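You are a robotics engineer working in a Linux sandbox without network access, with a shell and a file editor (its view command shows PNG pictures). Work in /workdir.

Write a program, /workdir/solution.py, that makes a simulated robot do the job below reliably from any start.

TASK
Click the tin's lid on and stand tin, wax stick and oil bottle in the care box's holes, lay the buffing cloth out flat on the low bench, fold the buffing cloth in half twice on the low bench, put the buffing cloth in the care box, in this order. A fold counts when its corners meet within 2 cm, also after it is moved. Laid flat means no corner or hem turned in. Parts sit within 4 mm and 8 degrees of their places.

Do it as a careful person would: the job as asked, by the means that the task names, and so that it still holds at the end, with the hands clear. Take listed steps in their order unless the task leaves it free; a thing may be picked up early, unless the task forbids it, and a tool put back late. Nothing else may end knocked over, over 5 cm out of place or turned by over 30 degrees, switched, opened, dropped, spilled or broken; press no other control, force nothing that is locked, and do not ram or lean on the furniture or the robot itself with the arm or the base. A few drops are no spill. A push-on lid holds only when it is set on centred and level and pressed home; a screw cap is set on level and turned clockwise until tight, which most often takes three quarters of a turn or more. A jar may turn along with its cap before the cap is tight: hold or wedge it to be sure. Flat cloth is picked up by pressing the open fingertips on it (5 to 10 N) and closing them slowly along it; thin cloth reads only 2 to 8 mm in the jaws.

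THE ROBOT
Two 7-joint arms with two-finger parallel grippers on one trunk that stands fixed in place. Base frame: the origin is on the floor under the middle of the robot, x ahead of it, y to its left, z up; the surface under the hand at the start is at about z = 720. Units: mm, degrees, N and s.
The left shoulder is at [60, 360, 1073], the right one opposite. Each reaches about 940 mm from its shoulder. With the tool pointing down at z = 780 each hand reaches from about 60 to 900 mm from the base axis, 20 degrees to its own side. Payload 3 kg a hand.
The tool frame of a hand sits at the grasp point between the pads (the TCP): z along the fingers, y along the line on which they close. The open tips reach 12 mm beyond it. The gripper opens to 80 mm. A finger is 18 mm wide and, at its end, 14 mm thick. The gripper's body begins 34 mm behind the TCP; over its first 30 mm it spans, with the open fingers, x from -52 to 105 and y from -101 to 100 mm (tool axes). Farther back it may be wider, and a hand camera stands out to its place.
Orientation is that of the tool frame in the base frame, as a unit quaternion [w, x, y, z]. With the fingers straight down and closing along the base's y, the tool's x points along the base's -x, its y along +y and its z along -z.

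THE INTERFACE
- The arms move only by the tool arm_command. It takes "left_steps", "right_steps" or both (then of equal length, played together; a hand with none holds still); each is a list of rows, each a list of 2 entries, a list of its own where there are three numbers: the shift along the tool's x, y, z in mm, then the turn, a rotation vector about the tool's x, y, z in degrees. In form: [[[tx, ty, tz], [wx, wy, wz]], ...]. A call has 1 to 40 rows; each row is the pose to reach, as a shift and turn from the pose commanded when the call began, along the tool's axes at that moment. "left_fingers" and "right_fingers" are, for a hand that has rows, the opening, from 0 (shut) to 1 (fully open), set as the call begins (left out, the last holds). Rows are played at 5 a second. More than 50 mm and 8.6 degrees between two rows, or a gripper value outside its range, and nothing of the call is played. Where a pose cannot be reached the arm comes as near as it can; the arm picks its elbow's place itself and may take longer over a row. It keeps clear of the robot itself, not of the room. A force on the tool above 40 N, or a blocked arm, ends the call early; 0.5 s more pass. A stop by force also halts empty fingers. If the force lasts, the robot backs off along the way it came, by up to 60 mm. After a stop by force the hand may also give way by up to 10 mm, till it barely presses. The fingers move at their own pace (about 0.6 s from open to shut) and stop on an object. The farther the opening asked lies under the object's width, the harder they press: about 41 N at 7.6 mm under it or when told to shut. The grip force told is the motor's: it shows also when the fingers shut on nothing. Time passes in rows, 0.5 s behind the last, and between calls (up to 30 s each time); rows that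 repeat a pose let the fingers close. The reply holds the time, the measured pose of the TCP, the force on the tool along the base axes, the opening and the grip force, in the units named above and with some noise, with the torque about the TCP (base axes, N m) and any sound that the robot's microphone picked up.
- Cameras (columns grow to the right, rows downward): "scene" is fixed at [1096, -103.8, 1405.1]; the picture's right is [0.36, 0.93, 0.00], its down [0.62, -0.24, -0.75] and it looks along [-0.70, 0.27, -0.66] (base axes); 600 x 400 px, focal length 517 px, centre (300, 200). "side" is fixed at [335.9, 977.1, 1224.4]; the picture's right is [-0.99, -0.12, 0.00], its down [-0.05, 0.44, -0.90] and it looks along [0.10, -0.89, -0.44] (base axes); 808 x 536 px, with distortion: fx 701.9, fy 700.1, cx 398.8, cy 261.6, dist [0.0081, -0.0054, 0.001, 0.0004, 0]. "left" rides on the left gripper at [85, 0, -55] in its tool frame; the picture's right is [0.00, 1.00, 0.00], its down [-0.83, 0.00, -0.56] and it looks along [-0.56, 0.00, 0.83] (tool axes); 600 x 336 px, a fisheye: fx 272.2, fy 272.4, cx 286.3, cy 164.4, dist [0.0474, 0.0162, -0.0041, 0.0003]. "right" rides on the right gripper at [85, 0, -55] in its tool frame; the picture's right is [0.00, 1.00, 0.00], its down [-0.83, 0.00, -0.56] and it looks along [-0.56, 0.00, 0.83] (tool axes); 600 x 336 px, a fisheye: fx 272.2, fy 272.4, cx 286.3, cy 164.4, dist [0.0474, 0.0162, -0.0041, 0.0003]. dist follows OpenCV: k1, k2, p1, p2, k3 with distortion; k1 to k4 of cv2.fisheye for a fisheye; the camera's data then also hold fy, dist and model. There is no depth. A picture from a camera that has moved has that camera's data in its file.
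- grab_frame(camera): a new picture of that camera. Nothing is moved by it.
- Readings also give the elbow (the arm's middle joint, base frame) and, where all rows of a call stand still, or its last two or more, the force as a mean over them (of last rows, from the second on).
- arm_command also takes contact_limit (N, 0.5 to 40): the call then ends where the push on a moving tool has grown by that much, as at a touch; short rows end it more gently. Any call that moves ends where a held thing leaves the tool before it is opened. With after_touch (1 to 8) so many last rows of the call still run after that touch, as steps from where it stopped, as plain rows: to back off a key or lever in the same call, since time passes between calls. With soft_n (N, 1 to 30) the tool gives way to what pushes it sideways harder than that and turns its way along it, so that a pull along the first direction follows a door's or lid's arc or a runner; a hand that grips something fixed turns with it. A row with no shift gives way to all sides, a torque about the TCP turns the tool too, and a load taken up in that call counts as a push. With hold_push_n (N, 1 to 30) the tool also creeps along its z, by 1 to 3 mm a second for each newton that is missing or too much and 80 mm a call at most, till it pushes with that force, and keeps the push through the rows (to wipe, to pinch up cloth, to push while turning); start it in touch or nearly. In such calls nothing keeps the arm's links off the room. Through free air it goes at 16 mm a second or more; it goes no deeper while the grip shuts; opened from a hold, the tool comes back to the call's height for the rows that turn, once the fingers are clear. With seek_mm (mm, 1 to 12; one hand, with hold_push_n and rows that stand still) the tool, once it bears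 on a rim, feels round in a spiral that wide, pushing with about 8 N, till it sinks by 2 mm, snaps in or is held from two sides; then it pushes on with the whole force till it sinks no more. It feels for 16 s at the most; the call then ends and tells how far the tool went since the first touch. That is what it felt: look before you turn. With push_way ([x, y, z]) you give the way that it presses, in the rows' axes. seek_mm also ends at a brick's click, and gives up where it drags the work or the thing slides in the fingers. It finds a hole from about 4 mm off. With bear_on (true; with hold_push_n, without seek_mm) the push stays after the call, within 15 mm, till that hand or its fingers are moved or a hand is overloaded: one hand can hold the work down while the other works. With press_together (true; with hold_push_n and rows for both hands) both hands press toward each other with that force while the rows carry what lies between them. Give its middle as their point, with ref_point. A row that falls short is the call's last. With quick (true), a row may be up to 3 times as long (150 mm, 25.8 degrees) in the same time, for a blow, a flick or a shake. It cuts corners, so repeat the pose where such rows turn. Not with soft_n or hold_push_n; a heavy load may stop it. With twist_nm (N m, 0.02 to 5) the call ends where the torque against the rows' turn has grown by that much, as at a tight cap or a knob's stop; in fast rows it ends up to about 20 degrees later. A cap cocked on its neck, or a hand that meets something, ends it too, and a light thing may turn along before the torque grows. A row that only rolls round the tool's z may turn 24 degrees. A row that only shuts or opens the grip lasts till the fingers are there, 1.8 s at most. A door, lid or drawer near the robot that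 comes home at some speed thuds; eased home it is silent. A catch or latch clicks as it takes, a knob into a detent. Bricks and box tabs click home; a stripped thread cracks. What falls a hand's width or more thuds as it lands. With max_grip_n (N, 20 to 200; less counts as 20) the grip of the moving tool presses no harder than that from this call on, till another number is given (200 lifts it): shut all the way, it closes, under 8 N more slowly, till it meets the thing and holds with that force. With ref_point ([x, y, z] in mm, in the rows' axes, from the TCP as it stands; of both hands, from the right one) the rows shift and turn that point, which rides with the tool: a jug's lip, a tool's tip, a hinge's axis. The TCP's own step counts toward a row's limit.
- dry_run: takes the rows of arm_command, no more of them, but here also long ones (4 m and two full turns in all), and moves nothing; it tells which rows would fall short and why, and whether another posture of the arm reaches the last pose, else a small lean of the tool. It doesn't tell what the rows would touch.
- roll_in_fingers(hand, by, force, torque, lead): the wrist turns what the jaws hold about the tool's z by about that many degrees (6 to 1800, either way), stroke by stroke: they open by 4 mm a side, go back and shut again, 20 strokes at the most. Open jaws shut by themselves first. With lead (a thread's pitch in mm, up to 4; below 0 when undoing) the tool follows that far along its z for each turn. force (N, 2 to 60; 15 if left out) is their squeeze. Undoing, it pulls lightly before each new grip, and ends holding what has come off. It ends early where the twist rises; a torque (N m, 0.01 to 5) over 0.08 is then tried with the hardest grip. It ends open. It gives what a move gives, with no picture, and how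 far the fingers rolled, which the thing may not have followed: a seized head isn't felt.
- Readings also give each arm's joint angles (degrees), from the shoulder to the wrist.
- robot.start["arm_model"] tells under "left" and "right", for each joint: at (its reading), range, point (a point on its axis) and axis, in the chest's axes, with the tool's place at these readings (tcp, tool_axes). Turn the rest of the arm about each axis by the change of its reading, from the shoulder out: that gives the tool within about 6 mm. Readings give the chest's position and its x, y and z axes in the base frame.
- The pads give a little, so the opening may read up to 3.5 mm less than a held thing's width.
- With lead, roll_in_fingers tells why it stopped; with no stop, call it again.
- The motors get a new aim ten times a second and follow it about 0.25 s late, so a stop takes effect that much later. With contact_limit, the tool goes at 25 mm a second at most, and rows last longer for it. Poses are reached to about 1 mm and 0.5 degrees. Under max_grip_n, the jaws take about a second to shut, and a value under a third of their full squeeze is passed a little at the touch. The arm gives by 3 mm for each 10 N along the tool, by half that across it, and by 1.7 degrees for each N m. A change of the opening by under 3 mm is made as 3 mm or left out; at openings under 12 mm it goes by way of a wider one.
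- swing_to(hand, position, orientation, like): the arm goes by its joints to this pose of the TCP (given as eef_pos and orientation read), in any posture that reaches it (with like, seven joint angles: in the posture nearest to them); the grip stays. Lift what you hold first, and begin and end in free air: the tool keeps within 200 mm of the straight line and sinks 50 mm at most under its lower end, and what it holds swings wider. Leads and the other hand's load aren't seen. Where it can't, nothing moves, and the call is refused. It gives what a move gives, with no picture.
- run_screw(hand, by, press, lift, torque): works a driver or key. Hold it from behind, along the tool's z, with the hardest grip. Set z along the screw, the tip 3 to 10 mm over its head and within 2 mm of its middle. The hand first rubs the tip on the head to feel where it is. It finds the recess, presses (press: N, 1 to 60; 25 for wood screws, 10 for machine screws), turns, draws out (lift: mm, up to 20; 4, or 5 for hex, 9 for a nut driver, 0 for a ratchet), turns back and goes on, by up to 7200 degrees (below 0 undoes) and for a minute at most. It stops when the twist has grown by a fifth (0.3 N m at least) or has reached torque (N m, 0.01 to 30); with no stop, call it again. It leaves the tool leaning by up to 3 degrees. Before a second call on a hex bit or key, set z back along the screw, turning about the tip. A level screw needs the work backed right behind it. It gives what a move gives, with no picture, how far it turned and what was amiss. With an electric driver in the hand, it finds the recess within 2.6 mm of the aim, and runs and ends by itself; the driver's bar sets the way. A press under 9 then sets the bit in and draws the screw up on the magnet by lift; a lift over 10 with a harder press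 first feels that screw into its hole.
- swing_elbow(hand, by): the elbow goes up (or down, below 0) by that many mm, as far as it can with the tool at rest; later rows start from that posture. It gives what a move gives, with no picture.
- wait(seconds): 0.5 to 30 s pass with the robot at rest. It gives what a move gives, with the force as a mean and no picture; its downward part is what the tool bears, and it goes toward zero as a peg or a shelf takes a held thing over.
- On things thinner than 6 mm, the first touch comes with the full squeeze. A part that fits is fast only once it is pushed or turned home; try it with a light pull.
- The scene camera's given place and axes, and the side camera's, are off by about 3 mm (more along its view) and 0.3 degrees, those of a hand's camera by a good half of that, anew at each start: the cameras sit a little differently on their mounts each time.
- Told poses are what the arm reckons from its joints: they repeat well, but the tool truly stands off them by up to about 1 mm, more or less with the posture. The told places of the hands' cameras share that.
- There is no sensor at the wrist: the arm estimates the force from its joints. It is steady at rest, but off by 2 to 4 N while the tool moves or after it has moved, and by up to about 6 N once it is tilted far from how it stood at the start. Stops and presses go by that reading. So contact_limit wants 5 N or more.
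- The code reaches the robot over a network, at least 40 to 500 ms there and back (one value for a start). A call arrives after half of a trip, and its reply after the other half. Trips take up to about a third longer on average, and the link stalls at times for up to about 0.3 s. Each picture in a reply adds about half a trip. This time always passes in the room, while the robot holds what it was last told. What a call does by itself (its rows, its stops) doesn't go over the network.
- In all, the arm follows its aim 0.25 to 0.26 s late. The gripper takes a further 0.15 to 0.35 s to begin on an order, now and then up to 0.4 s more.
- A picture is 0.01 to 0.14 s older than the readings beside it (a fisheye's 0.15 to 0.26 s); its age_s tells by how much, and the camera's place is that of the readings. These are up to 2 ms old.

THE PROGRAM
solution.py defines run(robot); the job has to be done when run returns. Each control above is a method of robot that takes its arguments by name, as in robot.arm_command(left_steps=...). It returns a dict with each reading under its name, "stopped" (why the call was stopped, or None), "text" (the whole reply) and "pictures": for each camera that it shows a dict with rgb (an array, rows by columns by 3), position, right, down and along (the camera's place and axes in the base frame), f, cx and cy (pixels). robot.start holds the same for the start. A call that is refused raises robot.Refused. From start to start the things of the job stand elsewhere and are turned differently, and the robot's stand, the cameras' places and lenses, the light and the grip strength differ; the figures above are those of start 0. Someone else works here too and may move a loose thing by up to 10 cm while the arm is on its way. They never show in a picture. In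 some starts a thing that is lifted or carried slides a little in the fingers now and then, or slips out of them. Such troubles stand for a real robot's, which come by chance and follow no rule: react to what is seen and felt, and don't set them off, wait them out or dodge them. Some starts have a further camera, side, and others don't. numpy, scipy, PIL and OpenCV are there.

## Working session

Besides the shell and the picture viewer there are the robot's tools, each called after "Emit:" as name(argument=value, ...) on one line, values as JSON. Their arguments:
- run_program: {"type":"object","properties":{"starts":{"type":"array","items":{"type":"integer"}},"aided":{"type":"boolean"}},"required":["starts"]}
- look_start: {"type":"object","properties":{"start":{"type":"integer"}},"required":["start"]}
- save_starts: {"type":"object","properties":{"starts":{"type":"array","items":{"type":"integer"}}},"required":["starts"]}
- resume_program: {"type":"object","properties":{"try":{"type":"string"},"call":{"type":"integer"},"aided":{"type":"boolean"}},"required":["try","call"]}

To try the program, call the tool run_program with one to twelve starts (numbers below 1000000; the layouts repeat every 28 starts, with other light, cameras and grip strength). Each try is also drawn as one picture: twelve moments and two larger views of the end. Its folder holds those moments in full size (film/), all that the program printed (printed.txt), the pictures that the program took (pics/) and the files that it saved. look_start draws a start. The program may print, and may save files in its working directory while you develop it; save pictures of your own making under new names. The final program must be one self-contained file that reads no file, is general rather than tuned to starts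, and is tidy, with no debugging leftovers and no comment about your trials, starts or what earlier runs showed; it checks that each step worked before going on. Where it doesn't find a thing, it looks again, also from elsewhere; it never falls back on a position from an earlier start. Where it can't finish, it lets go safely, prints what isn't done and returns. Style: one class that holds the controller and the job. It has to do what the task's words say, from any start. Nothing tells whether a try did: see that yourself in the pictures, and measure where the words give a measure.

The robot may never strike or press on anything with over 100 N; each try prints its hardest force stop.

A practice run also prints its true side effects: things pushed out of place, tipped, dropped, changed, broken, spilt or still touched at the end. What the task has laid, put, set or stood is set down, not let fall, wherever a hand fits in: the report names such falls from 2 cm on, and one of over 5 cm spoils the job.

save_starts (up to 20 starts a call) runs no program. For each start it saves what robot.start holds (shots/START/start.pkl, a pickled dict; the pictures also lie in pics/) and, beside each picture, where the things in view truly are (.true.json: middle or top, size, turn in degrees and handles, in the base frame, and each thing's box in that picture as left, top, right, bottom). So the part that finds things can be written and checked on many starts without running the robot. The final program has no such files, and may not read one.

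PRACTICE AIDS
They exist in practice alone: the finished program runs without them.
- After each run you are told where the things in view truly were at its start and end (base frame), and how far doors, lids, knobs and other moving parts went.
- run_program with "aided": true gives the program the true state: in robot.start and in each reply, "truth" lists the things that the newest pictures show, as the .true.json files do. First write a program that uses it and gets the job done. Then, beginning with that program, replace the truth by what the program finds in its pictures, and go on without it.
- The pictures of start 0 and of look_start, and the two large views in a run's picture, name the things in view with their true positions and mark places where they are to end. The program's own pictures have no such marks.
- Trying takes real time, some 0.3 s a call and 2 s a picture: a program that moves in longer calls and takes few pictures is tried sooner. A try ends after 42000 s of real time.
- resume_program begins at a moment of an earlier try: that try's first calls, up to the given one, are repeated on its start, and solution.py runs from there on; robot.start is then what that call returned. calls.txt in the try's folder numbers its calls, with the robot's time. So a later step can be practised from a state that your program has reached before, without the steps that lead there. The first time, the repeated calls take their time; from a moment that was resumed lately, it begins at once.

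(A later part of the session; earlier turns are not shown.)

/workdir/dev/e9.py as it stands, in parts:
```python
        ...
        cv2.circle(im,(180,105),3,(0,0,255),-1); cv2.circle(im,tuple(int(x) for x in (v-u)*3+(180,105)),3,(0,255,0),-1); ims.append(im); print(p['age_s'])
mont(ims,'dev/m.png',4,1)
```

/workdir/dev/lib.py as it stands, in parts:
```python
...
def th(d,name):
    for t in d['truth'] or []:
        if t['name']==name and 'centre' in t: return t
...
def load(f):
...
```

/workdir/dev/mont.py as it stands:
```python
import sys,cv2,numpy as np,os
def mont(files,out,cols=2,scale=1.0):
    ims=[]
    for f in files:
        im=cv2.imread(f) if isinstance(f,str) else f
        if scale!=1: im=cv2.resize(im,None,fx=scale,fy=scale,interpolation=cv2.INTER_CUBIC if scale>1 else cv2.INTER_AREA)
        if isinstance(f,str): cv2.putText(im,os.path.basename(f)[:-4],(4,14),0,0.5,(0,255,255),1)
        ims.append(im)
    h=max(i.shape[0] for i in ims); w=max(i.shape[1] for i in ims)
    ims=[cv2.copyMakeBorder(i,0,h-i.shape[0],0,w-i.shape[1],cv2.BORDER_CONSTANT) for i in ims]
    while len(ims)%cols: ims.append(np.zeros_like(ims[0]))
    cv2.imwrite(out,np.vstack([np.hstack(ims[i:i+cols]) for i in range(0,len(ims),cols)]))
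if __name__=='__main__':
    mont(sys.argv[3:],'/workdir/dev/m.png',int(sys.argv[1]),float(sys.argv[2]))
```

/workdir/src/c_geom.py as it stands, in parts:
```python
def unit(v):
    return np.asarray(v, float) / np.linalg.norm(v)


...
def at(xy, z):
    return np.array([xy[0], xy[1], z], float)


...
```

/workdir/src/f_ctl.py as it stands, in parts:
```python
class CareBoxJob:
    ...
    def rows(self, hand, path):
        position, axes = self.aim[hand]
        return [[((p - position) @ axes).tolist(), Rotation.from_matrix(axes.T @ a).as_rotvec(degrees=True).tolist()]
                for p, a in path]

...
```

```bash
cd /workdir && cat > dev/pin.py <<'E'
exec(open('/workdir/dev/lib.py').read())
import re
R=sys.argv[1]; rows=[]
for d in sorted(glob.glob(f'runs/{R}_start*')):
    fs=sorted(glob.glob(d+'/p*_take_corners.pkl')); D=[pickle.load(open(f,'rb')) for f in fs]
    prev={}
    for f,x in zip(fs,D):
        L=x['last']; h='left' if np.linalg.norm(x['pic']['position']-L['left_eef_pos'])<110 else 'right'
        t=th(x,'buffing cloth'); 
        if not t: continue
        p=np.array(L[h+'_eef_pos']); q=L[h+'_orientation']; A=Rotation.from_quat(q[1:]+q[:1]).as_matrix(); K=np.array(t['own_corners'])
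        if p[2]>780: prev[h]=K; continue
        k=np.linalg.norm(prev[h]-p,axis=1).argmin(); along=-unit(at(A[:,0],0)); y=unit(at(A[:,1],0)); y*=1 if h=='left' else -1
        y=-y if (np.mean(K,0)-p)@y<0 else y
        r0=p-prev[h][k]; mv=K[k]-prev[h][k]; other=np.sort(np.linalg.norm(prev[h]-p,axis=1))[1]
        rows.append((round(r0@along),round(r0@y),h[0],L[h+'_opening'],round(mv@along),round(mv@y),round(mv[2]),round(p[2],1),round(other),d[-2:],os.path.basename(f)[1:4]))
for r in sorted(rows,key=lambda r:(r[1]//3,r[0])): print('a%d b%d %s op%.1f mv(%d,%d,%d) z%.1f o%d %s:%s'%r,end=' | ')
print(len(rows),sum(r[3]>0.7 for r in rows))
E
python dev/pin.py 009
```

```text
a-18 b-72 r op1.7 mv(-6,1,-3) z736.1 o165 58:258 | a-19 b-50 r op0.0 mv(-9,-8,-7) z736.7 o236 61:148 | a44 b-51 l op2.6 mv(40,-8,-13) z735.2 o171 58:259 | a-17 b-47 r op0.0 mv(-8,-5,-8) z736.3 o232 61:157 | a-8 b-44 r op0.0 mv(0,-9,-7) z736.4 o225 61:165 | a46 b-33 l op1.8 mv(0,-3,14) z735.2 o218 76:224 | a18 b-27 l op0.0 mv(0,-15,-1) z734.3 o37 61:120 | a26 b-25 l op0.0 mv(0,-14,0) z734.2 o42 61:128 | a-15 b-18 l op2.6 mv(1,-3,0) z734.5 o88 60:404 | a10 b-13 l op7.2 mv(-3,4,0) z735.0 o144 76:280 | a-17 b-10 l op3.2 mv(1,-7,-2) z734.4 o119 56:172 | a2 b-9 l op1.2 mv(-2,0,-5) z735.5 o15 76:261 | a35 b-9 l op2.1 mv(-1,-7,15) z734.2 o201 56:191 | a25 b1 r op2.1 mv(-1,2,9) z734.4 o278 76:223 | a5 b3 l op0.0 mv(2,5,-1) z734.8 o138 60:350 | a6 b8 l op0.7 mv(1,0,-1) z734.5 o30 75:197 | a11 b6 l op0.0 mv(-1,7,-1) z734.1 o84 63:157 | a6 b11 l op0.0 mv(0,10,-18) z734.4 o165 66:269 | a7 b10 l op0.0 mv(1,11,-1) z734.8 o134 60:358 | a10 b11 l op3.2 mv(0,6,-1) z734.3 o34 75:205 | a19 b11 l op0.0 mv(-2,11,0) z734.2 o88 63:165 | a13 b13 l op2.4 mv(-1,5,0) z734.1 o240 66:206 | a15 b13 r op1.7 mv(5,14,-1) z733.9 o196 66:268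 | a16 b14 l op0.0 mv(-2,-16,-1) z735.4 o86 56:226 | a16 b14 r op2.7 mv(6,3,-1) z733.6 o149 66:225 | a16 b14 r op2.0 mv(3,3,-6) z733.6 o315 66:301 | a20 b14 l op0.0 mv(0,13,0) z734.4 o172 67:247 | a7 b15 l op2.7 mv(1,13,-9) z734.9 o316 66:302 | a11 b15 l op0.0 mv(1,3,0) z735.1 o129 60:366 | a13 b16 r op2.7 mv(-3,16,0) z733.8 o331 66:242 | a15 b15 r op2.3 mv(4,15,0) z734.0 o153 56:225 | a15 b17 r op2.4 mv(7,7,-1) z735.2 o134 76:279 | a16 b16 r op2.1 mv(2,16,-2) z733.8 o186 76:297 | a17 b15 r op0.0 mv(0,0,0) z734.1 o100 56:190 | a17 b16 r op2.5 mv(7,8,-1) z735.7 o157 56:260 | a17 b15 l op0.0 mv(4,3,-6) z733.6 o108 56:261 | a17 b15 l op0.0 mv(4,4,-5) z733.9 o110 56:295 | a17 b16 l op3.1 mv(6,14,-2) z734.0 o207 66:226 | a17 b15 l op2.1 mv(7,1,-9) z734.2 o157 76:298 | a18 b16 r op2.5 mv(0,16,-4) z733.9 o142 56:294 | a18 b15 l op0.0 mv(-2,-18,-11) z735.0 o76 76:188 | a19 b17 l op0.0 mv(-3,-5,-6) z734.2 o312 66:243 | a25 b17 l op0.0 mv(-1,15,0) z733.9 o87 63:173 | a-25 b20 l op0.0 mv(-3,16,-8) z735.0 o37 79:317 | a15 b20 l op2.2 mv(-1,9,0) z733.7 o238 75:159 | a16 b19 l op2.1 mv(1,2,0) z735.2 o241 61:149 | a16 b20 l op0.0 mv(1,0,0) z734.5 o51 61:204 | a19 b19 l op0.0 mv(2,2,-3) z733.8 o103 56:269 | a19 b20 l op8.9 mv(2,18,-5) z733.9 o207 59:231 | a20 b20 l op0.0 mv(2,-6,0) z734.5 o38 67:218 | a20 b20 l op0.0 mv(0,9,-5) z733.4 o81 67:285 | a21 b19 l op0.0 mv(2,-14,1) z736.2 o75 56:234 | a21 b20 l op0.0 mv(0,2,-3) z733.8 o101 56:303 | a21 b20 l op0.0 mv(1,-13,-5) z734.9 o75 76:196 | a22 b19 r op0.0 mv(3,0,0) z734.2 o102 56:199 | a22 b20 l op0.0 mv(2,-14,-6) z734.6 o62 79:190 | a28 b18 l op0.0 mv(-1,14,0) z734.2 o57 67:265 | a9 b22 l op0.0 mv(1,16,-11) z734.3 o163 66:277 | a17 b22 l op0.0 mv(0,-3,0) z734.1 o323 67:321 | a17 b21 l op2.2 mv(-1,9,-2) z733.9 o105 79:246 | a17 b21 l op0.0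 mv(-1,1,0) z734.9 o34 79:309 | a18 b21 l op0.0 mv(-1,-4,-1) z733.7 o186 67:162 | a19 b22 l op2.4 mv(-2,10,-8) z733.5 o133 59:192 | a19 b21 l op0.0 mv(0,0,-1) z733.9 o32 61:112 | a20 b21 l op9.9 mv(-3,5,0) z734.5 o315 66:251 | a23 b22 l op0.0 mv(-3,19,0) z734.3 o57 67:257 | a-19 b24 l op0.0 mv(1,16,-18) z735.1 o43 79:325 | a14 b25 r op2.4 mv(2,11,0) z734.1 o323 67:320 | a16 b24 r op0.5 mv(1,12,0) z733.9 o179 67:246 | a17 b24 r op2.2 mv(1,11,0) z734.0 o181 67:284 | a22 b25 l op0.0 mv(1,2,0) z734.8 o50 61:212 | a23 b26 l op0.0 mv(1,3,0) z733.7 o81 67:293 | a23 b25 l op0.0 mv(0,0,0) z734.0 o321 67:329 | a24 b26 l op0.0 mv(4,-17,0) z734.9 o58 79:198 | a25 b26 l op0.0 mv(0,5,-3) z733.6 o97 56:277 | a25 b24 l op2.4 mv(2,5,-4) z734.6 o43 67:226 | a26 b24 l op1.9 mv(6,-10,-1) z737.2 o71 56:242 | a26 b24 l op0.0 mv(2,0,-3) z734.0 o96 56:311 | a26 b24 l op0.0 mv(1,-13,-2) z735.0 o78 76:204 | a27 b24 r op1.9 mv(2,12,0) z734.4 o100 56:207 | a14 b28 l op2.4 mv(0,10,-2) z734.0 o158 66:285 | a22 b27 l op0.0 mv(2,7,0) z733.6 o181 67:170 | a22 b31 r op1.7 mv(3,16,0) z733.8 o180 67:256 | a27 b32 l op0.0 mv(6,2,6) z733.5 o181 67:178 | a27 b32 l op1.9 mv(0,19,0) z733.6 o71 67:301 | a29 b31 l op0.0 mv(3,2,0) z734.7 o54 61:220 | a29 b30 l op0.0 mv(3,-16,0) z734.8 o53 79:206 | 87 37
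```

```bash
cd /workdir && python - <<'E'
exec(open('/workdir/dev/lib.py').read())
ims=[]
for s,n in ((67,329),(67,321),(67,320),(66,251),(66,243),(66,242),(66,206),(66,285),(61,112),(61,120),(75,159),(56,226)):
    x=pickle.load(open(f'runs/009_start{s}/p{n:03d}_take_corners.pkl','rb')); L=x['last']; h='left' if np.linalg.norm(x['pic']['position']-L['left_eef_pos'])<110 else 'right'
    im=x['pic']['rgb'][110:,130:450,::-1].copy(); cv2.putText(im,f"{s}:{n} {h} op {L[h+'_opening']}",(3,14),0,0.5,(0,255,255),1); ims.append(im)
mont(ims,'dev/m.png',4,1.2)
E
```

```text
(no output)
```

View /workdir/dev/m.png

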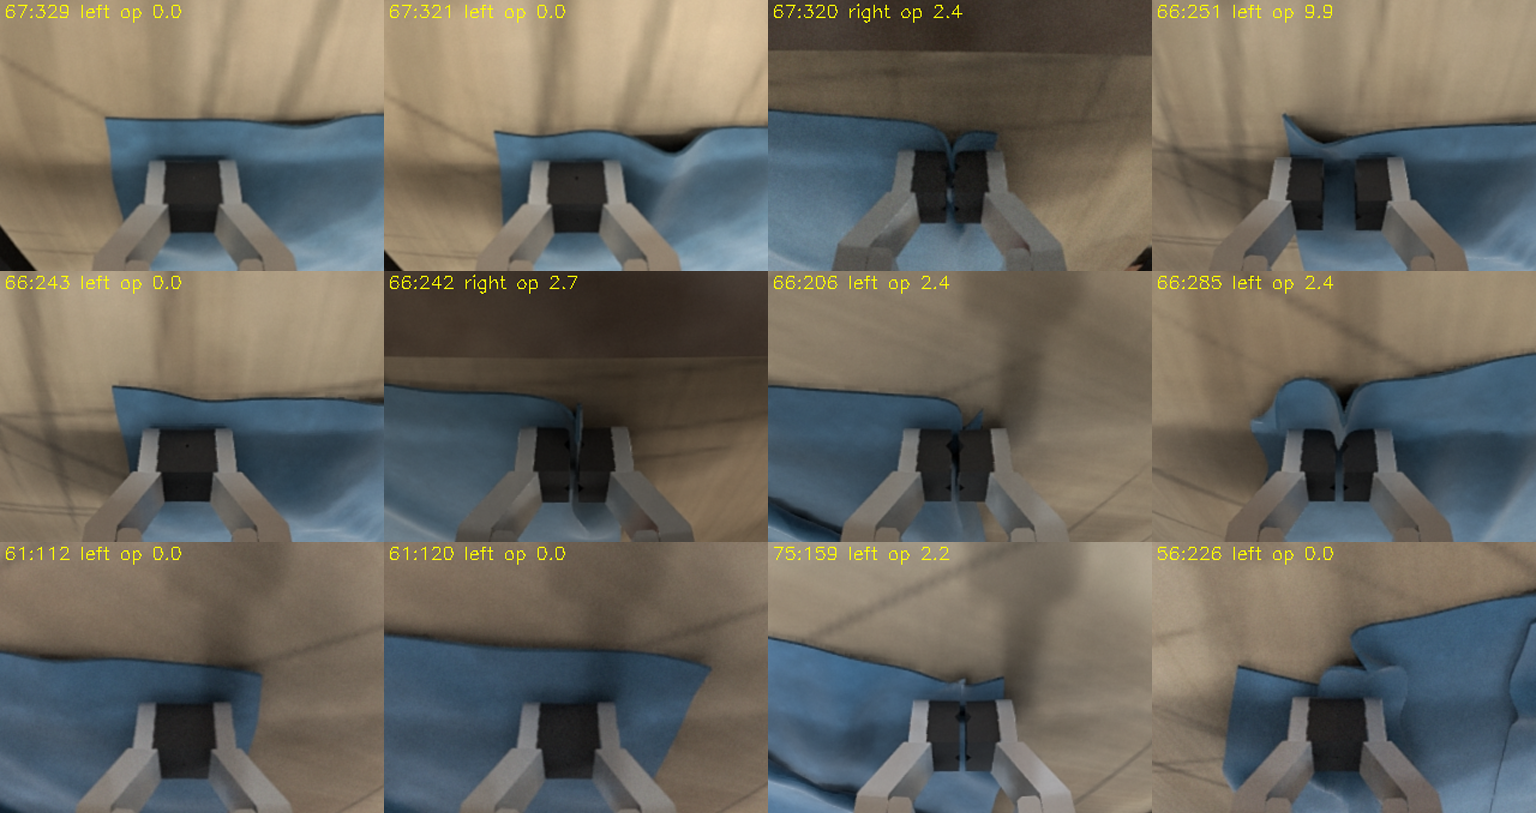

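```bash
cd /workdir && python - <<'E'
exec(open('/workdir/dev/lib.py').read())
last=None
for f in sorted(glob.glob('runs/009_start60/p*.pkl')):
    x=pickle.load(open(f,'rb')); t=th(x,'care box'); b=th(x,'care kit board')
    if t and b:
        k=(t['centre'][:2],t['yaw'],b['centre'][:2],b['yaw'])
        if k!=last: print(os.path.basename(f),x['last']['clock'],k)
        last=k
E
sed -n '/ERROR stopped in row 6/,/did not go/p' runs/009_start60/log.txt | sed 's/rt=[0-9]* //' | cut -c1-160 | grep -v "^  #.*picture" | head -60
```

```text
p003_find_box.pkl 5.6 ([450.0, -80.0], -90.0, [450.0, -30.0], -90.0)
p163_pick.pkl 290.6 ([356.0, -114.0], -75.0, [344.0, -66.0], -76.0)
p214_pick.pkl 397.8 ([356.0, -113.0], -75.0, [344.0, -66.0], -76.0)
p238_catch_lowest_corner.pkl 460.1 ([352.0, -100.0], -76.0, [344.0, -66.0], -76.0)
ERROR stopped in row 6 (right hand): the held thing left the tool; the commanded pose is now the measured one
   chose 4 gap 8.0 side 269
  #42 r t=75.8 n=19  at [696.  75. 762.] err [-0.4  0.4  0.4] 0.2 F [ 0.  0. -1.] op 0.0 J [24, 68, 17, 59, -19, 56, -47]  
  #43 r t=78.0 n=7 contac at [696.  75. 735.] err [-0.3  0.1  0.3] 0.2 F [ 0.  1. -1.] op 0.0 J [25, 71, 16, 56, -19, 55, -48]  
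  #44 r t=79.5 n=2  at [696.  75. 735.] err [-0.1 -0.1 -0.2] 0.0 F [ 1.  1. -0.] op 20.0 J [25, 71, 16, 56, -19, 55, -48]  
  #45 r t=80.8 n=3  at [696.  75. 770.] err [ 0.1  0.1 -0.2] 0.0 F [-0. -1. -1.] op 20.0 J [24, 67, 17, 60, -19, 56, -47]  
  #46 l t=82.5 n=1  at [ 500.  360. 1101.] err [-0.3 -0.2  1.2] 0.1 F [-1.  2.  0.] op 80.0 J [0, -20, 0, 136, 0, 64, 0]  
  #47 r t=84.3 n=3  at [696.  75. 900.] err [0.3 0.  0.5] 0.2 F [0. 1. 0.] op 80.0 J [23, 54, 19, 62, -17, 66, -48]  
  #48 r t=85.7 n=3  at [654.  47. 949.] err [-0.5  0.7 -0.6] 0.2 F [-0.  0. -2.] op 80.0 J [19, 39, 21, 82, -15, 62, -47]  
  #49 r t=88.3 n=1 swing at [ 500. -360. 1101.] err [-0.3 -0.2  0.8] 0.3 F [-0.  0.  0.] op 80.0 J [0, -20, 0, 136, 0, 64, 0]  
  #51 l t=92.6 n=17  at [697.  76. 907.] err [-0.3  0.2  1. ] 0.2 F [-1.  2.  2.] op 80.0 J [19, 41, 12, 84, -29, 66, -57]  
  #54 l t=98.0 n=20  at [691.  69. 907.] err [ 0.3 -0.1  0.4] 0.3 F [-1.  3.  1.] op 80.0 J [19, 47, 5, 70, 6, 79, 30]  
  #57 l t=100.5 n=6  at [608.  70. 927.] err [-1.   0.   0.5] 0.4 F [-2.  0.  2.] op 80.0 J [24, 22, 4, 112, -2, 46, 29]  
    survey open tin None
ERROR the open tin was not found
  #59 l t=101.8 n=1  at [608.  70. 927.] err [-0.9  0.   0.5] 0.4 F [-2.  0.  2.] op 80.0 J [24, 22, 4, 112, -2, 46, 29]  
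  #60 r t=102.8 n=1  at [ 500. -360. 1100.] err [ 0.4  0.5 -0.6] 0.3 F [ 1.  1. -1.] op 80.0 J [0, -20, 0, 135, 0, 65, 0]  
  #62 l t=106.5 n=14  at [431. 199. 953.] err [-0.   0.1  0.5] 0.2 F [-1.  2. -1.] op 80.0 J [19, -13, 6, 152, -3, 43, -63]  
  #65 l t=110.6 n=14  at [371. 120. 954.] err [-0.2 -0.   0.8] 0.3 F [-1. -0.  1.] op 80.0 J [16, -15, 22, 153, 11, 45, 29]  
  #68 l t=113.3 n=7  at [ 540.   70. 1075.] err [-0.2 -0.1  0.8] 0.3 F [-1.  2.  1.] op 80.0 J [12, 23, 17, 86, 10, 101, 29]  
    survey open tin [342.2 229.4 745.8] tilt 95 az 97 match 0.36 err [ 1.2 -1.6 -0.2] true tilt 90
  #71 l t=120.0 n=20  at [343. 234. 918.] err [-0.1 -0.5  0.8] 0.2 F [-1.  2.  1.] op 80.0 J [14, -23, 19, 167, -15, 43, -57]  
  #74 l t=125.3 n=20  at [337. 229. 918.] err [0.1 0.2 1.2] 0.2 F [-3. -0.  2.] op 80.0 J [4, -18, 18, 160, 18, 55, 17]  
  #77 l t=129.4 n=14  at [392. 179. 924.] err [0.  0.  0.4] 0.2 F [1. 3. 0.] op 80.0 J [9, 12, 25, 128, -12, 85, -4]  
    survey open tin [342.  230.6 746.5] tilt 94 az 96 match 0.40 err [ 1.  -0.4  0.5] true tilt 90
  #79 l t=132.4 n=2  at [412. 169. 951.] err [0.3 0.2 1. ] 0.2 F [-0.  2.  0.] op 80.0 J [9, 12, 25, 123, -12, 90, -5]  
  #80 l t=135.0 n=1 swing at [ 500.  360. 1100.] err [-0.2 -0.2  0.4] 0.1 F [-0.  0.  2.] op 80.0 J [0, -20, 0, 136, 0, 64, 0]  
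   chose 0 gap 3.0 side 276
   chose 0 gap 8.0 side 235
  #83 r t=140.1 n=19  at [341. 237. 821.] err [-0.2  1.5  2.2] 0.2 F [ 1. -0.  0.] op 80.0 J [43, 42, 24, 101, -23, 43, -17]  
    confirm open tin [342.1 232.7 746.5] tilt 94 az 95 match 0.19 err [1.1 1.7 0.5] true tilt 90
  #85 r t=141.9 n=3  at [342. 237. 778.] err [-0.  -0.4 -0.2] 0.2 F [ 1. -0. -1.] op 70.1 J [45, 47, 22, 99, -25, 39, -15]  
  #86 r t=143.1 n=2  at [342. 238. 778.] err [-0.1 -0.  -0.1] 0.2 F [ 0.  0. -1.] op 70.1 J [45, 47, 22, 99, -25, 39, -15]  
  #87 r t=145.1 n=4 contac at [342. 238. 746.] err [-0.  -0.  -0.1] 0.2 F [ 1. -0. -1.] op 70.1 J [46, 50, 20, 97, -26, 37, -14]  
  #88 r t=146.8 n=3  at [342. 238. 746.] err [-0.1  0.  -0.1] 0.5 F [ 1. -0. -1.] op 51.0 J [46, 50, 20, 97, -26, 37, -14]  
  #89 r t=152.3 n=24  at [668.  72. 762.] err [-1.5 -2.   1. ] 0.6 F [-1. -0. -1.] op 51.0 J [26, 59, 12, 76, -13, 42, -13]  
  #90 r t=154.4 n=8 contac at [669.  73. 747.] err [-0.3 -0.8 12.6] 0.5 F [-0. -0. -1.] op 51.0 J [26, 61, 12, 74, -13, 43, -13] stopped in row 7 (right hand): 
  #91 r t=155.9 n=2  at [669.  73. 747.] err [-0.1  0.   0.4] 0.5 F [-0.  0. -1.] op 71.0 J [26, 61, 12, 74, -13, 43, -14]  
  #92 r t=157.3 n=3  at [667.  71. 782.] err [-0.5 -0.5  0.4] 0.5 F [-1. -1. -2.] op 71.0 J [26, 56, 13, 77, -13, 44, -14]  
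  #93 r t=159.0 n=5  at [647.  55. 950.] err [ 0.2 -1.4 -0.1] 0.5 F [ 1.  0. -2.] op 71.0 J [22, 36, 16, 87, -10, 55, -15]  
  #94 r t=161.7 n=1 swing at [ 500. -361. 1100.] err [ 0.1 -0.6 -0.1] 0.3 F [ 1. -0. -1.] op 71.0 J [1, -20, -1, 136, 0, 64, 0]  
  #96 l t=166.8 n=17  at [667.  74. 917.] err [-0.3 -0.3 -1.2] 0.2 F [-2.  2.  1.] op 80.0 J [18, 35, 14, 91, -29, 64, -55]  
  #99 l t=172.1 n=20  at [660.  68. 918.] err [-0.7 -0.2 -0.6] 0.1 F [-1.  2.  0.] op 80.0 J [19, 40, 6, 81, 7, 75, 31]  
  #102 l t=175.4 n=6  at [579.  69. 938.] err [ 0.1  0.1 -0.3] 0.4 F [-1.  2.  1.] op 80.0 J [24, 17, 5, 117, -2, 45, 31]  
    survey open tin [666.9  66.1 744.6] tilt 92 az 55 match 0.35 err [ 1.9 -0.9 -1.4] true tilt 90
  #105 l t=181.1 n=17  at [668.  72. 915.] err [ 0.3  0.7 -1. ] 0.1 F [-1.  2. -0.] op 80.0 J [20, 36, 12, 91, -28, 64, -55]  
  #108 l t=186.5 n=20  at [662.  65. 915.] err [ 0.4  0.1 -0.5] 0.1 F [-1.  3.  0.] op 80.0 J [20, 41, 4, 80, 8, 76, 31]  
  #111 l t=189.0 n=6  at [580.  67. 935.] err [-0.1  0.5 -1.1] 0.3 F [-2. -0.  1.] op 80.0 J [26, 18, 4, 117, -2, 45, 31]  
    survey open tin [666.6  66.  745.1] tilt 93 az 55 match 0.35 err [ 1.6 -1.  -0.9] true tilt 90
   chose 0 gap 3.0 side 55
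   chose 14 gap 8.0 side 70
  #115 l t=196.5 n=23  at [670.  70. 816.] err [ 0.9  0.2 -0.8] 0.2 F [1. 1. 1.] op 80.0 J [-4, 50, 30, 91, 1, 50, -107]  
    confirm open tin [665.3  64.3 745.1] tilt 93 az 56 match 0.61 err [ 0.3 -2.7 -0.9] true tilt 90
  #117 l t=198.3 n=3  at [668.  69. 776.] err [ 0.4  0.6 -1.1] 0.1 F [-2.  2. -0.] op 70.1 J [-3, 54, 29, 90, 0, 47, -108]  
  #118 l t=199.5 n=2  at [668.  68. 777.] err [-0. -1. -0.] 0.1 F [-1.  2.  0.] op 70.1 J [-3, 54, 29, 90, 0, 47, -107]  
  #119 l t=201.5 n=4 contac at [668.  68. 745.] err [-0.1 -0.4  0.4] 0.1 F [0. 2. 1.] op 70.1 J [-2, 57, 28, 89, -1, 45, -108]  
  #120 l t=203.2 n=3  at [668.  68. 745.] err [0.  0.1 0. ] 0.0 F [0. 2. 1.] op 51.4 J [-2, 57, 28, 89, -1, 45, -108]  
  #121 l t=207.5 n=18  at [698.  72. 764.] err [ 0.5 -0.1 -0.2] 0.3 F [-2.  0. -1.] op 51.4 J [39, 61, -7, 73, -42, 67, -51]  
  #122 l t=209.6 n=7 contac at [698.  72. 747.] err [ 0.8 -0.4  9.5] 0.3 F [-1.  1. -0.] op 51.4 J [39, 64, -7, 71, -42, 67, -50] stopped in row 7 (left hand): 
  #123 l t=211.1 n=2  at [697.  72. 747.] err [-0.9 -0.1 -0.3] 0.0 F [-1.  2. -1.] op 71.4 J [39, 64, -7, 71, -42, 67, -50]  
```

```bash
cd /workdir; ls; wc -l src/*.py dev/*.py
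```

```text
__pycache__
dev
pics
runs
shots
solution.py
src
start0
    40 src/a_head.py
     4 src/b_colours.py
    56 src/c_geom.py
    54 src/c_geom2.py
   236 src/d_see.py
    67 src/e_sheet.py
   140 src/f_ctl.py
   319 src/g_rigid.py
   307 src/h_cloth.py
    21 src/i_job.py
    32 src/z_dev.py
    69 dev/base0.py
   116 dev/base1.py
    42 dev/c1.py
    17 dev/cam.py
    21 dev/crop.py
    11 dev/e1.py
    13 dev/e2.py
    39 dev/e3.py
    11 dev/e4.py
    20 dev/e5.py
    19 dev/e6.py
    13 dev/e7.py
    14 dev/e8.py
    10 dev/e9.py
     9 dev/f3.py
    36 dev/fake.py
    80 dev/fake2.py
    29 dev/fake3.py
    17 dev/k2.py
    14 dev/k3.py
    58 dev/kin.py
    25 dev/lib.py
    14 dev/mont.py
    18 dev/pin.py
    21 dev/r1.py
    23 dev/show.py
    22 dev/summ.py
    18 dev/t1.py
    20 dev/t2.py
    56 dev/t3.py
    24 dev/t4.py
    26 dev/train.py
     8 dev/v1.py
    15 dev/v2.py
    28 dev/v3.py
    26 dev/v4.py
     7 dev/v5.py
  2285 total
```

```bash
cd /workdir; cat src/a_head.py src/b_colours.py src/c_geom.py src/c_geom2.py src/e_sheet.py
```

```text
"""Packs a wood care box: lid on the tin; tin, wax stick and oil bottle into their holes;
the buffing cloth laid flat, folded twice and put in. Units: mm, degrees, N; base frame."""
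from functools import lru_cache
from types import SimpleNamespace

import cv2
import numpy as np
from scipy.optimize import minimize
from scipy.spatial.transform import Rotation

UP = np.array([0.0, 0.0, 1.0])
SHOULDER = {'left': np.array([60.0, 360.0]), 'right': np.array([60.0, -360.0])}
CAMERA_AT = np.array([85.0, 0.0, -55.0])
CAMERA_ALONG = np.array([-0.5616, 0.0, 0.8275])

# Heights of the bench, the board and the parts of the box.
BENCH, BOARD, FLOOR, INSERT, RIM = 720.0, 737.0, 743.0, 761.0, 777.0

# Holes in the box's own frame: x, y and half the width.
HOLES = {'tin': (-65.5, 116.0, 27.8), 'stick': (9.8, 116.0, 11.3), 'bottle': (72.0, 116.0, 19.4)}

# Outlines from the middle of the foot to the middle of the top: radius, height and colour up to there.
PROFILES = {
    'lid': [(27.5, 0, 'green'), (27.5, 11, 'green'), (0, 12, 'green')],
    'bottle': [(18, 0, 'glass'), (18, 18, 'glass'), (18, 53, 'grey'), (18, 65, 'glass'), (15, 72, 'glass'),
               (9.5, 77, 'glass'), (9.5, 92, 'cap'), (0, 92, 'cap')],
    'open tin': [(26, 0, 'mirror'), (26, 3, 'grey'), (26, 22, 'green'), (26, 34, 'grey'), (24, 34, 'grey'),
                 (0, 34, 'polish')],
    'tin': [(26, 0, 'mirror'), (26, 3, 'grey'), (26, 22, 'green'), (26, 26, 'grey'), (27.5, 26, 'green'),
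            (27.5, 37, 'green'), (0, 38, 'green')],
    'stick': [(10, 0, 'wax'), (10, 23, 'wax'), (10, 50, 'grey'), (10, 57, 'wax'), (7.5, 62, 'wax'), (0, 62, 'wax')],
}
TELLTALES = {'lid': ('green',), 'bottle': ('glass',), 'open tin': ('polish', 'green'), 'tin': ('green',),
             'stick': ('wax',)}

# How high over a thing's foot the grasp point goes.
GRIP_HEIGHT = {'lid': 15, 'bottle': 65, 'open tin': 26, 'tin': 41, 'stick': 54}

# Side of the square cloth.
CLOTH = 350.0

# Hue, its tolerance and the least saturation, all measured from the colour of the bench.
COLOURS = {'polish': (-76, 11, 0.3), 'wax': (-58, 11, 0.23), 'glass': (-44, 13, 0.18), 'green': (190, 38, 0.15),
           'cap': (124, 30, 0.13), 'cloth': (143, 16, 0.33)}


def unit(v):
    return np.asarray(v, float) / np.linalg.norm(v)


def turn(axis, degrees):
    return Rotation.from_rotvec(unit(axis) * degrees, degrees=True).as_matrix()


def heading(degrees):
    return np.array([np.cos(np.radians(degrees)), np.sin(np.radians(degrees)), 0.0])


def azimuth(v):
    return np.degrees(np.arctan2(v[1], v[0]))


def wrap(degrees, period=360):
    return (degrees + period / 2) % period - period / 2


def angle_between(a, b):
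    return np.degrees(Rotation.from_matrix(a.T @ b).magnitude())


def at(xy, z):
    return np.array([xy[0], xy[1], z], float)


def tool(camera_side, lean=0.0, toward=None):
    """Fingers down with the camera toward an azimuth; the tips then lean toward another (default: the same)."""
    down = np.column_stack([heading(camera_side), heading(camera_side - 90), -UP])
    return turn(heading((camera_side if toward is None else toward) - 90), lean) @ down


def project(picture, points):
    """Pixels (column, row) of points in a hand camera's fisheye picture."""
    axes = np.array([picture['right'], picture['down'], picture['along']], np.float32)
    c = (points - picture['position']).astype(np.float32) @ axes.T
    r = np.hypot(c[..., 0], c[..., 1]) + 1e-6
    t = np.arctan2(r, c[..., 2])
    k1, k2, k3, k4 = (float(k) for k in picture['dist'])
    t2 = t * t
    s = t * (1 + t2 * (k1 + t2 * (k2 + t2 * (k3 + t2 * k4)))) / r
    return np.stack([picture['cx'] + picture['f'] * c[..., 0] * s, picture['cy'] + picture['fy'] * c[..., 1] * s], -1)


def sample(image, pixels):
    return cv2.remap(image, pixels.astype(np.float32), None, cv2.INTER_LINEAR)


def grid(low, high, z, step):
    """Points of a level plane; rows run along x and columns along y."""
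    x, y = np.meshgrid(np.arange(low[0], high[0], step), np.arange(low[1], high[1], step), indexing='ij')
    return np.stack([x, y, np.full(x.shape, float(z))], -1)


def twist(hand, position, axes):
    """Splits a tool's turn into its lean (a rotation vector) and its camera's azimuth, unwound as the wrist needs."""
    normal = np.cross(-UP, axes[:, 2])
    lean = normal / max(np.linalg.norm(normal), 1e-9) * np.degrees(np.arccos(np.clip(-axes[2, 2], -1, 1)))
    side = azimuth(Rotation.from_rotvec(-lean, degrees=True).apply(axes[:, 0]))
    middle = wrist_middle(hand, position)
    return lean, middle + wrap(side - middle)


def wrist_middle(hand, position):
    """The camera's azimuth with the last joint in the middle of its range."""
    return azimuth(position[:2] - SHOULDER[hand]) + (135 if hand == 'left' else 225)


def extension(hand, pose):
    """How far the wrist stands from the shoulder; the arm works well from about 230 to 710 mm."""
    back = pose[0] - 207 * pose[1][:, 2] - at(SHOULDER[hand], 1073)
    along = back @ pose[1][:, 2]
    return np.hypot(along, np.linalg.norm(back - along * pose[1][:, 2]) - 88)


def at_ease(hand, pose):
    return 230 < extension(hand, pose) < 712 and abs(twist(hand, *pose)[1] - wrist_middle(hand, pose[0])) < 150


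def rows_needed(hand, start, end, step, pace):
    (lean0, side0), (lean1, side1) = twist(hand, *start), twist(hand, *end)
    degrees = np.linalg.norm(lean1 - lean0) + abs(side1 - side0)
    return max(1, int(np.ceil(max(np.linalg.norm(end[0] - start[0]) / step, degrees / pace))))


def between(hand, start, end, count):
    (lean0, side0), (lean1, side1) = twist(hand, *start), twist(hand, *end)
    return [(start[0] + t * (end[0] - start[0]),
             Rotation.from_rotvec(lean0 + t * (lean1 - lean0), degrees=True).as_matrix()
             @ tool(side0 + t * (side1 - side0))) for t in np.arange(1, count + 1) / count]


def raised(pose, by):
    return pose[0] + by * UP, pose[1]


def hand_gap(pose, opening, points):
    """The least distance between some points and the hand, which is taken as a few boxes."""
    half = opening / 2
    boxes = np.array([[(-23, 0, -100), (23, 101, -34)], [(-52, 0, -84), (-22, 17, -44)],
                      [(72, 0, -85), (112, 22, -47)], [(-55, 0, -280), (55, 55, -100)],
                      [(-9, half, -12), (9, half + 14, 12)], [(-11, half, -34), (11, half + 27, -12)]])
    local = (points - pose[0]) @ pose[1]
    local[:, 1] = abs(local[:, 1])
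    beyond = np.maximum(np.maximum(boxes[:, :1] - local, local - boxes[:, 1:]), 0)
    return np.linalg.norm(beyond, axis=2).min()


def largest_patch(mask):
    """The pixels (column, row) round the largest patch of a mask."""
    mask = cv2.morphologyEx(mask.astype(np.uint8), cv2.MORPH_OPEN, np.ones((3, 3), np.uint8))
    contours = cv2.findContours(mask, cv2.RETR_EXTERNAL, cv2.CHAIN_APPROX_NONE)[0]
    contour = max(contours, key=cv2.contourArea, default=None)
    if contour is None or cv2.contourArea(contour) < 300:
        raise RuntimeError('the cloth is not to be seen')
    return contour[:, 0]


def cloth_outline(pictures, middle, reach, step, z=BENCH + 2):
    """The outline of the cloth on a level plane, within some reach of a point."""
    plane = grid(middle[:2] - reach, middle[:2] + reach, z, step)
    votes = sum(sample(evidence(picture, 'cloth'), project(picture, plane)) for picture in pictures)
    columns, rows = largest_patch(votes > 0).T
    return plane[rows, columns]


def area(outline):
    return cv2.contourArea(outline[:, :2].astype(np.float32))


def corner(outline, toward):
    """The point of an outline that sticks out most toward an azimuth, and whether it is a clean right angle."""
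    around = np.roll(outline, -np.argmax(outline @ heading(toward)), 0)
    tip, hems, offsets = around[0], [], []
    for side in (around, around[::-1]):
        distance = np.linalg.norm(side - tip, axis=1)
        points = side[np.argmax(distance > 10):np.argmax(distance > 55)]
        if len(points) < 5:
            return SimpleNamespace(point=tip, clean=False)
        hem = unit(points[-3:].mean(0) - points[:3].mean(0))
        hems.append(hem)
        offsets.append(abs(np.cross(points - tip, hem)[:, 2]).max())
    log('    corner', tip[:2].round(), 'angle %.0f' % np.degrees(np.arccos(hems[0] @ hems[1])), np.round(offsets, 1))  #D
    return SimpleNamespace(point=tip, clean=abs(hems[0] @ hems[1]) < 0.3 and max(offsets) < 7)


def quad(outline):
    """The four corners of a sheet (near right, near left, far left, far right), and how far its hems stray."""
    yaw = wrap(cv2.minAreaRect(outline[:, :2].astype(np.float32))[2], 90)
    corners = np.array([outline[np.argmax(outline @ heading(yaw + side))] for side in (225, 135, 45, 315)])
    polygon = corners[:, :2].astype(np.float32)
    return corners, max(abs(cv2.pointPolygonTest(polygon, (float(x), float(y)), True)) for x, y, _ in outline[::3])


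def sides(corners):
    """Lengths of the near, left, far and right sides."""
    return np.linalg.norm(np.roll(corners, -1, 0) - corners, axis=1)


def lowest_sight(picture):
    """The line of sight to the lowest tip of the hanging cloth."""
    pixels = largest_patch(evidence(picture, 'cloth') > 0)
    matrix = np.array([[picture['f'], 0, picture['cx']], [0, picture['fy'], picture['cy']], [0, 0, 1]])
    flat = cv2.fisheye.undistortPoints(pixels[None].astype(float), matrix, np.array(picture['dist'], float))[0]
    sights = flat @ np.array([picture['right'], picture['down']]) + picture['along']
    return unit(sights[np.argmin(sights[:, 2] / np.hypot(sights[:, 0], sights[:, 1]))])


def meeting(origins, sights):
    """The point nearest to some lines, and how far it is off them."""
    across = np.eye(3) - np.einsum('ij,ik->ijk', sights, sights)
    point = np.linalg.solve(across.sum(0), np.einsum('ijk,ik->j', across, origins))
    return point, np.linalg.norm(np.einsum('ijk,ik->ij', across, point - origins), axis=1).max()
```

```bash
cd /workdir; cat src/f_ctl.py
```

```text
class CareBoxJob:
    """The controller of both arms, and the job."""

    def __init__(self, robot):
        self.robot = robot
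        self.reading = robot.start
        self.aim = {hand: self.pose(hand) for hand in SHOULDER}
        self.white = {hand: bench_tint(robot.start['pictures'][hand]) for hand in SHOULDER}
        self.camera_error = {hand: np.zeros(2) for hand in SHOULDER}
        self.box = None
        self.things = {}
        self.load = None
        self.sounds = ''
        self.lid_on = False

    # ---------------------------------------------------------------- arms and cameras

    def pose(self, hand):
        w, x, y, z = self.reading[hand + '_orientation']
        return np.array(self.reading[hand + '_eef_pos'], float), Rotation.from_quat([x, y, z, w]).as_matrix()

    def opening(self, hand):
        return self.reading[hand + '_opening']

    def rows(self, hand, path):
        position, axes = self.aim[hand]
        return [[((p - position) @ axes).tolist(), Rotation.from_matrix(axes.T @ a).as_rotvec(degrees=True).tolist()]
                for p, a in path]

    def play(self, paths, fingers=None, **options):
        """Plays a list of poses for each hand; tells whether a touch ended it. Any other stop is an error."""
        feeling = 'contact_limit' in options or 'hold_push_n' in options
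        for first in range(0, len(next(iter(paths.values()))), 40):
            call = {hand + '_steps': self.rows(hand, path[first:first + 40]) for hand, path in paths.items()}
            call.update({hand + '_fingers': width / 80 for hand, width in (fingers or {}).items()})
            self.reading = self.robot.arm_command(**call, **options)
            self.sounds += str(self.reading.get('heard') or '')
            stopped, short = self.reading['stopped'], False
            dev_call(self, paths, first, options)  #D
            for hand, path in paths.items():
                (position, axes), (goal, goal_axes) = self.pose(hand), path[first:first + 40][-1]
                short |= np.linalg.norm(position - goal) > 12 or angle_between(axes, goal_axes) > 5
                if stopped or feeling or np.linalg.norm(position - goal) > 2:
                    self.aim[hand] = position, axes
                else:
                    self.aim[hand] = goal, goal_axes
            if stopped and feeling:
                return True
            if stopped or (short and not feeling):
                raise RuntimeError(stopped or 'an arm fell short')
        return False

    def move(self, *legs, step=45, pace=8, rest=0, fingers=None, **options):
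        """Goes straight through the legs, each of which gives a pose for one hand or both."""
        paths = {hand: [self.aim[hand]] for leg in legs for hand in leg}
        for leg in legs:
            ends = {hand: leg.get(hand, path[-1]) for hand, path in paths.items()}
            count = max(rows_needed(hand, paths[hand][-1], end, step, pace) for hand, end in ends.items())
            for hand, end in ends.items():
                paths[hand] += between(hand, paths[hand][-1], end, count)
        return self.play({hand: path[1:] + path[-1:] * rest for hand, path in paths.items()}, fingers, **options)

    def stay(self, hands, rows, width=None, **options):
        fingers = None if width is None else {hand: width for hand in hands}
        return self.play({hand: [self.aim[hand]] * rows for hand in hands}, fingers, **options)

    def settle(self, hand, pose, **options):
        """Moves to a pose in free air and takes out what the arm misses it by."""
        self.move({hand: pose}, rest=2, **options)
        if np.linalg.norm(self.pose(hand)[0] - pose[0]) > 0.4:
            self.aim[hand] = self.pose(hand)
            self.move({hand: pose}, rest=1)

    def swing(self, hand, pose):
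        """Goes through free air to a pose, and arrives with the elbow up."""
        reach = azimuth(pose[0][:2] - SHOULDER[hand])
        roll = twist(hand, *pose)[1] - 180 - reach
        sign = 1 if hand == 'right' else -1
        x, y, z, w = Rotation.from_matrix(pose[1]).as_quat().tolist()
        self.reading = self.robot.swing_to(hand=hand, position=pose[0].tolist(), orientation=[w, x, y, z],
                                           like=[float(sign * reach), 20, 0, 110, 0, 60, float(-sign * roll)])
        dev_call(self, {hand: [pose]}, 0, {'swing': 1})  #D
        self.aim[hand] = self.pose(hand)
        if self.reading['stopped']:
            raise RuntimeError(self.reading['stopped'])

    def can_follow(self, hand, poses):
        if not all(at_ease(hand, pose) for pose in poses):
            return False
        path = [self.aim[hand]]
        for pose in poses:
            path += between(hand, path[-1], pose, min(rows_needed(hand, path[-1], pose, 200, 40), 39 // len(poses)))
        reply = self.robot.dry_run(**{hand + '_steps': self.rows(hand, path[1:])})
        dev_dry(self, hand, poses, reply)  #D
        return not any('fall short' in key for key in reply)

    def picture(self, hand):
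        reply = self.robot.grab_frame(camera=hand)
        picture = dict(reply['pictures'][hand])
        across, down = self.camera_error[hand]
        picture['position'] = picture['position'] + across * picture['right'] + down * picture['down']
        dev_picture(self, hand, picture, reply)  #D
        return prepare(picture, self.white[hand], self.pose(hand), self.opening(hand))

    @staticmethod
    def viewpoint(target, distance, side=180, slant=0):
        """The pose from which a hand's camera looks at a point from above, or by a slant from its own side."""
        axes = tool(side, 34 - slant)
        return target - axes @ (distance * CAMERA_ALONG + CAMERA_AT), axes

    def look(self, hand, pose):
        self.move({hand: pose}, rest=2, fingers={hand: 80})
        return self.picture(hand)

    def overlook(self, target, distance):
        """A picture of a point by the left camera, from as nearly above as the arm allows."""
        poses = [self.viewpoint(target, distance, 180, slant) for slant in range(0, 60, 5)]
        return self.look('left', next((pose for pose in poses if extension('left', pose) < 660), poses[-1]))

    def rise(self, hand, z):
        position, axes = self.aim[hand]
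        if position[2] < z - 1:
            away = position[:2] - SHOULDER[hand]
            clear = SHOULDER[hand] + unit(away) * np.clip(np.linalg.norm(away), 400, 720)
            self.move({hand: (at(position, min(z, max(position[2], 830))), axes)}, {hand: (at(clear, z), axes)})

    def park(self, hand):
        self.rise(hand, 950)
        self.swing(hand, (at(SHOULDER[hand] + (440, 0), 1100), tool(180)))

    def unwind(self, hand):
        """Brings an arm whose elbow has wandered back into a plain posture."""
        joints = self.reading[hand + '_joint angles']
        if max(abs(joints[2]), abs(joints[4])) > 25:
            self.rise(hand, 950)
            position, axes = self.aim[hand]
            away = SHOULDER[hand] + 540 * unit(position[:2] - SHOULDER[hand])
            self.swing(hand, (at(away, 1000), tool(150 if hand == 'left' else 260)))
```

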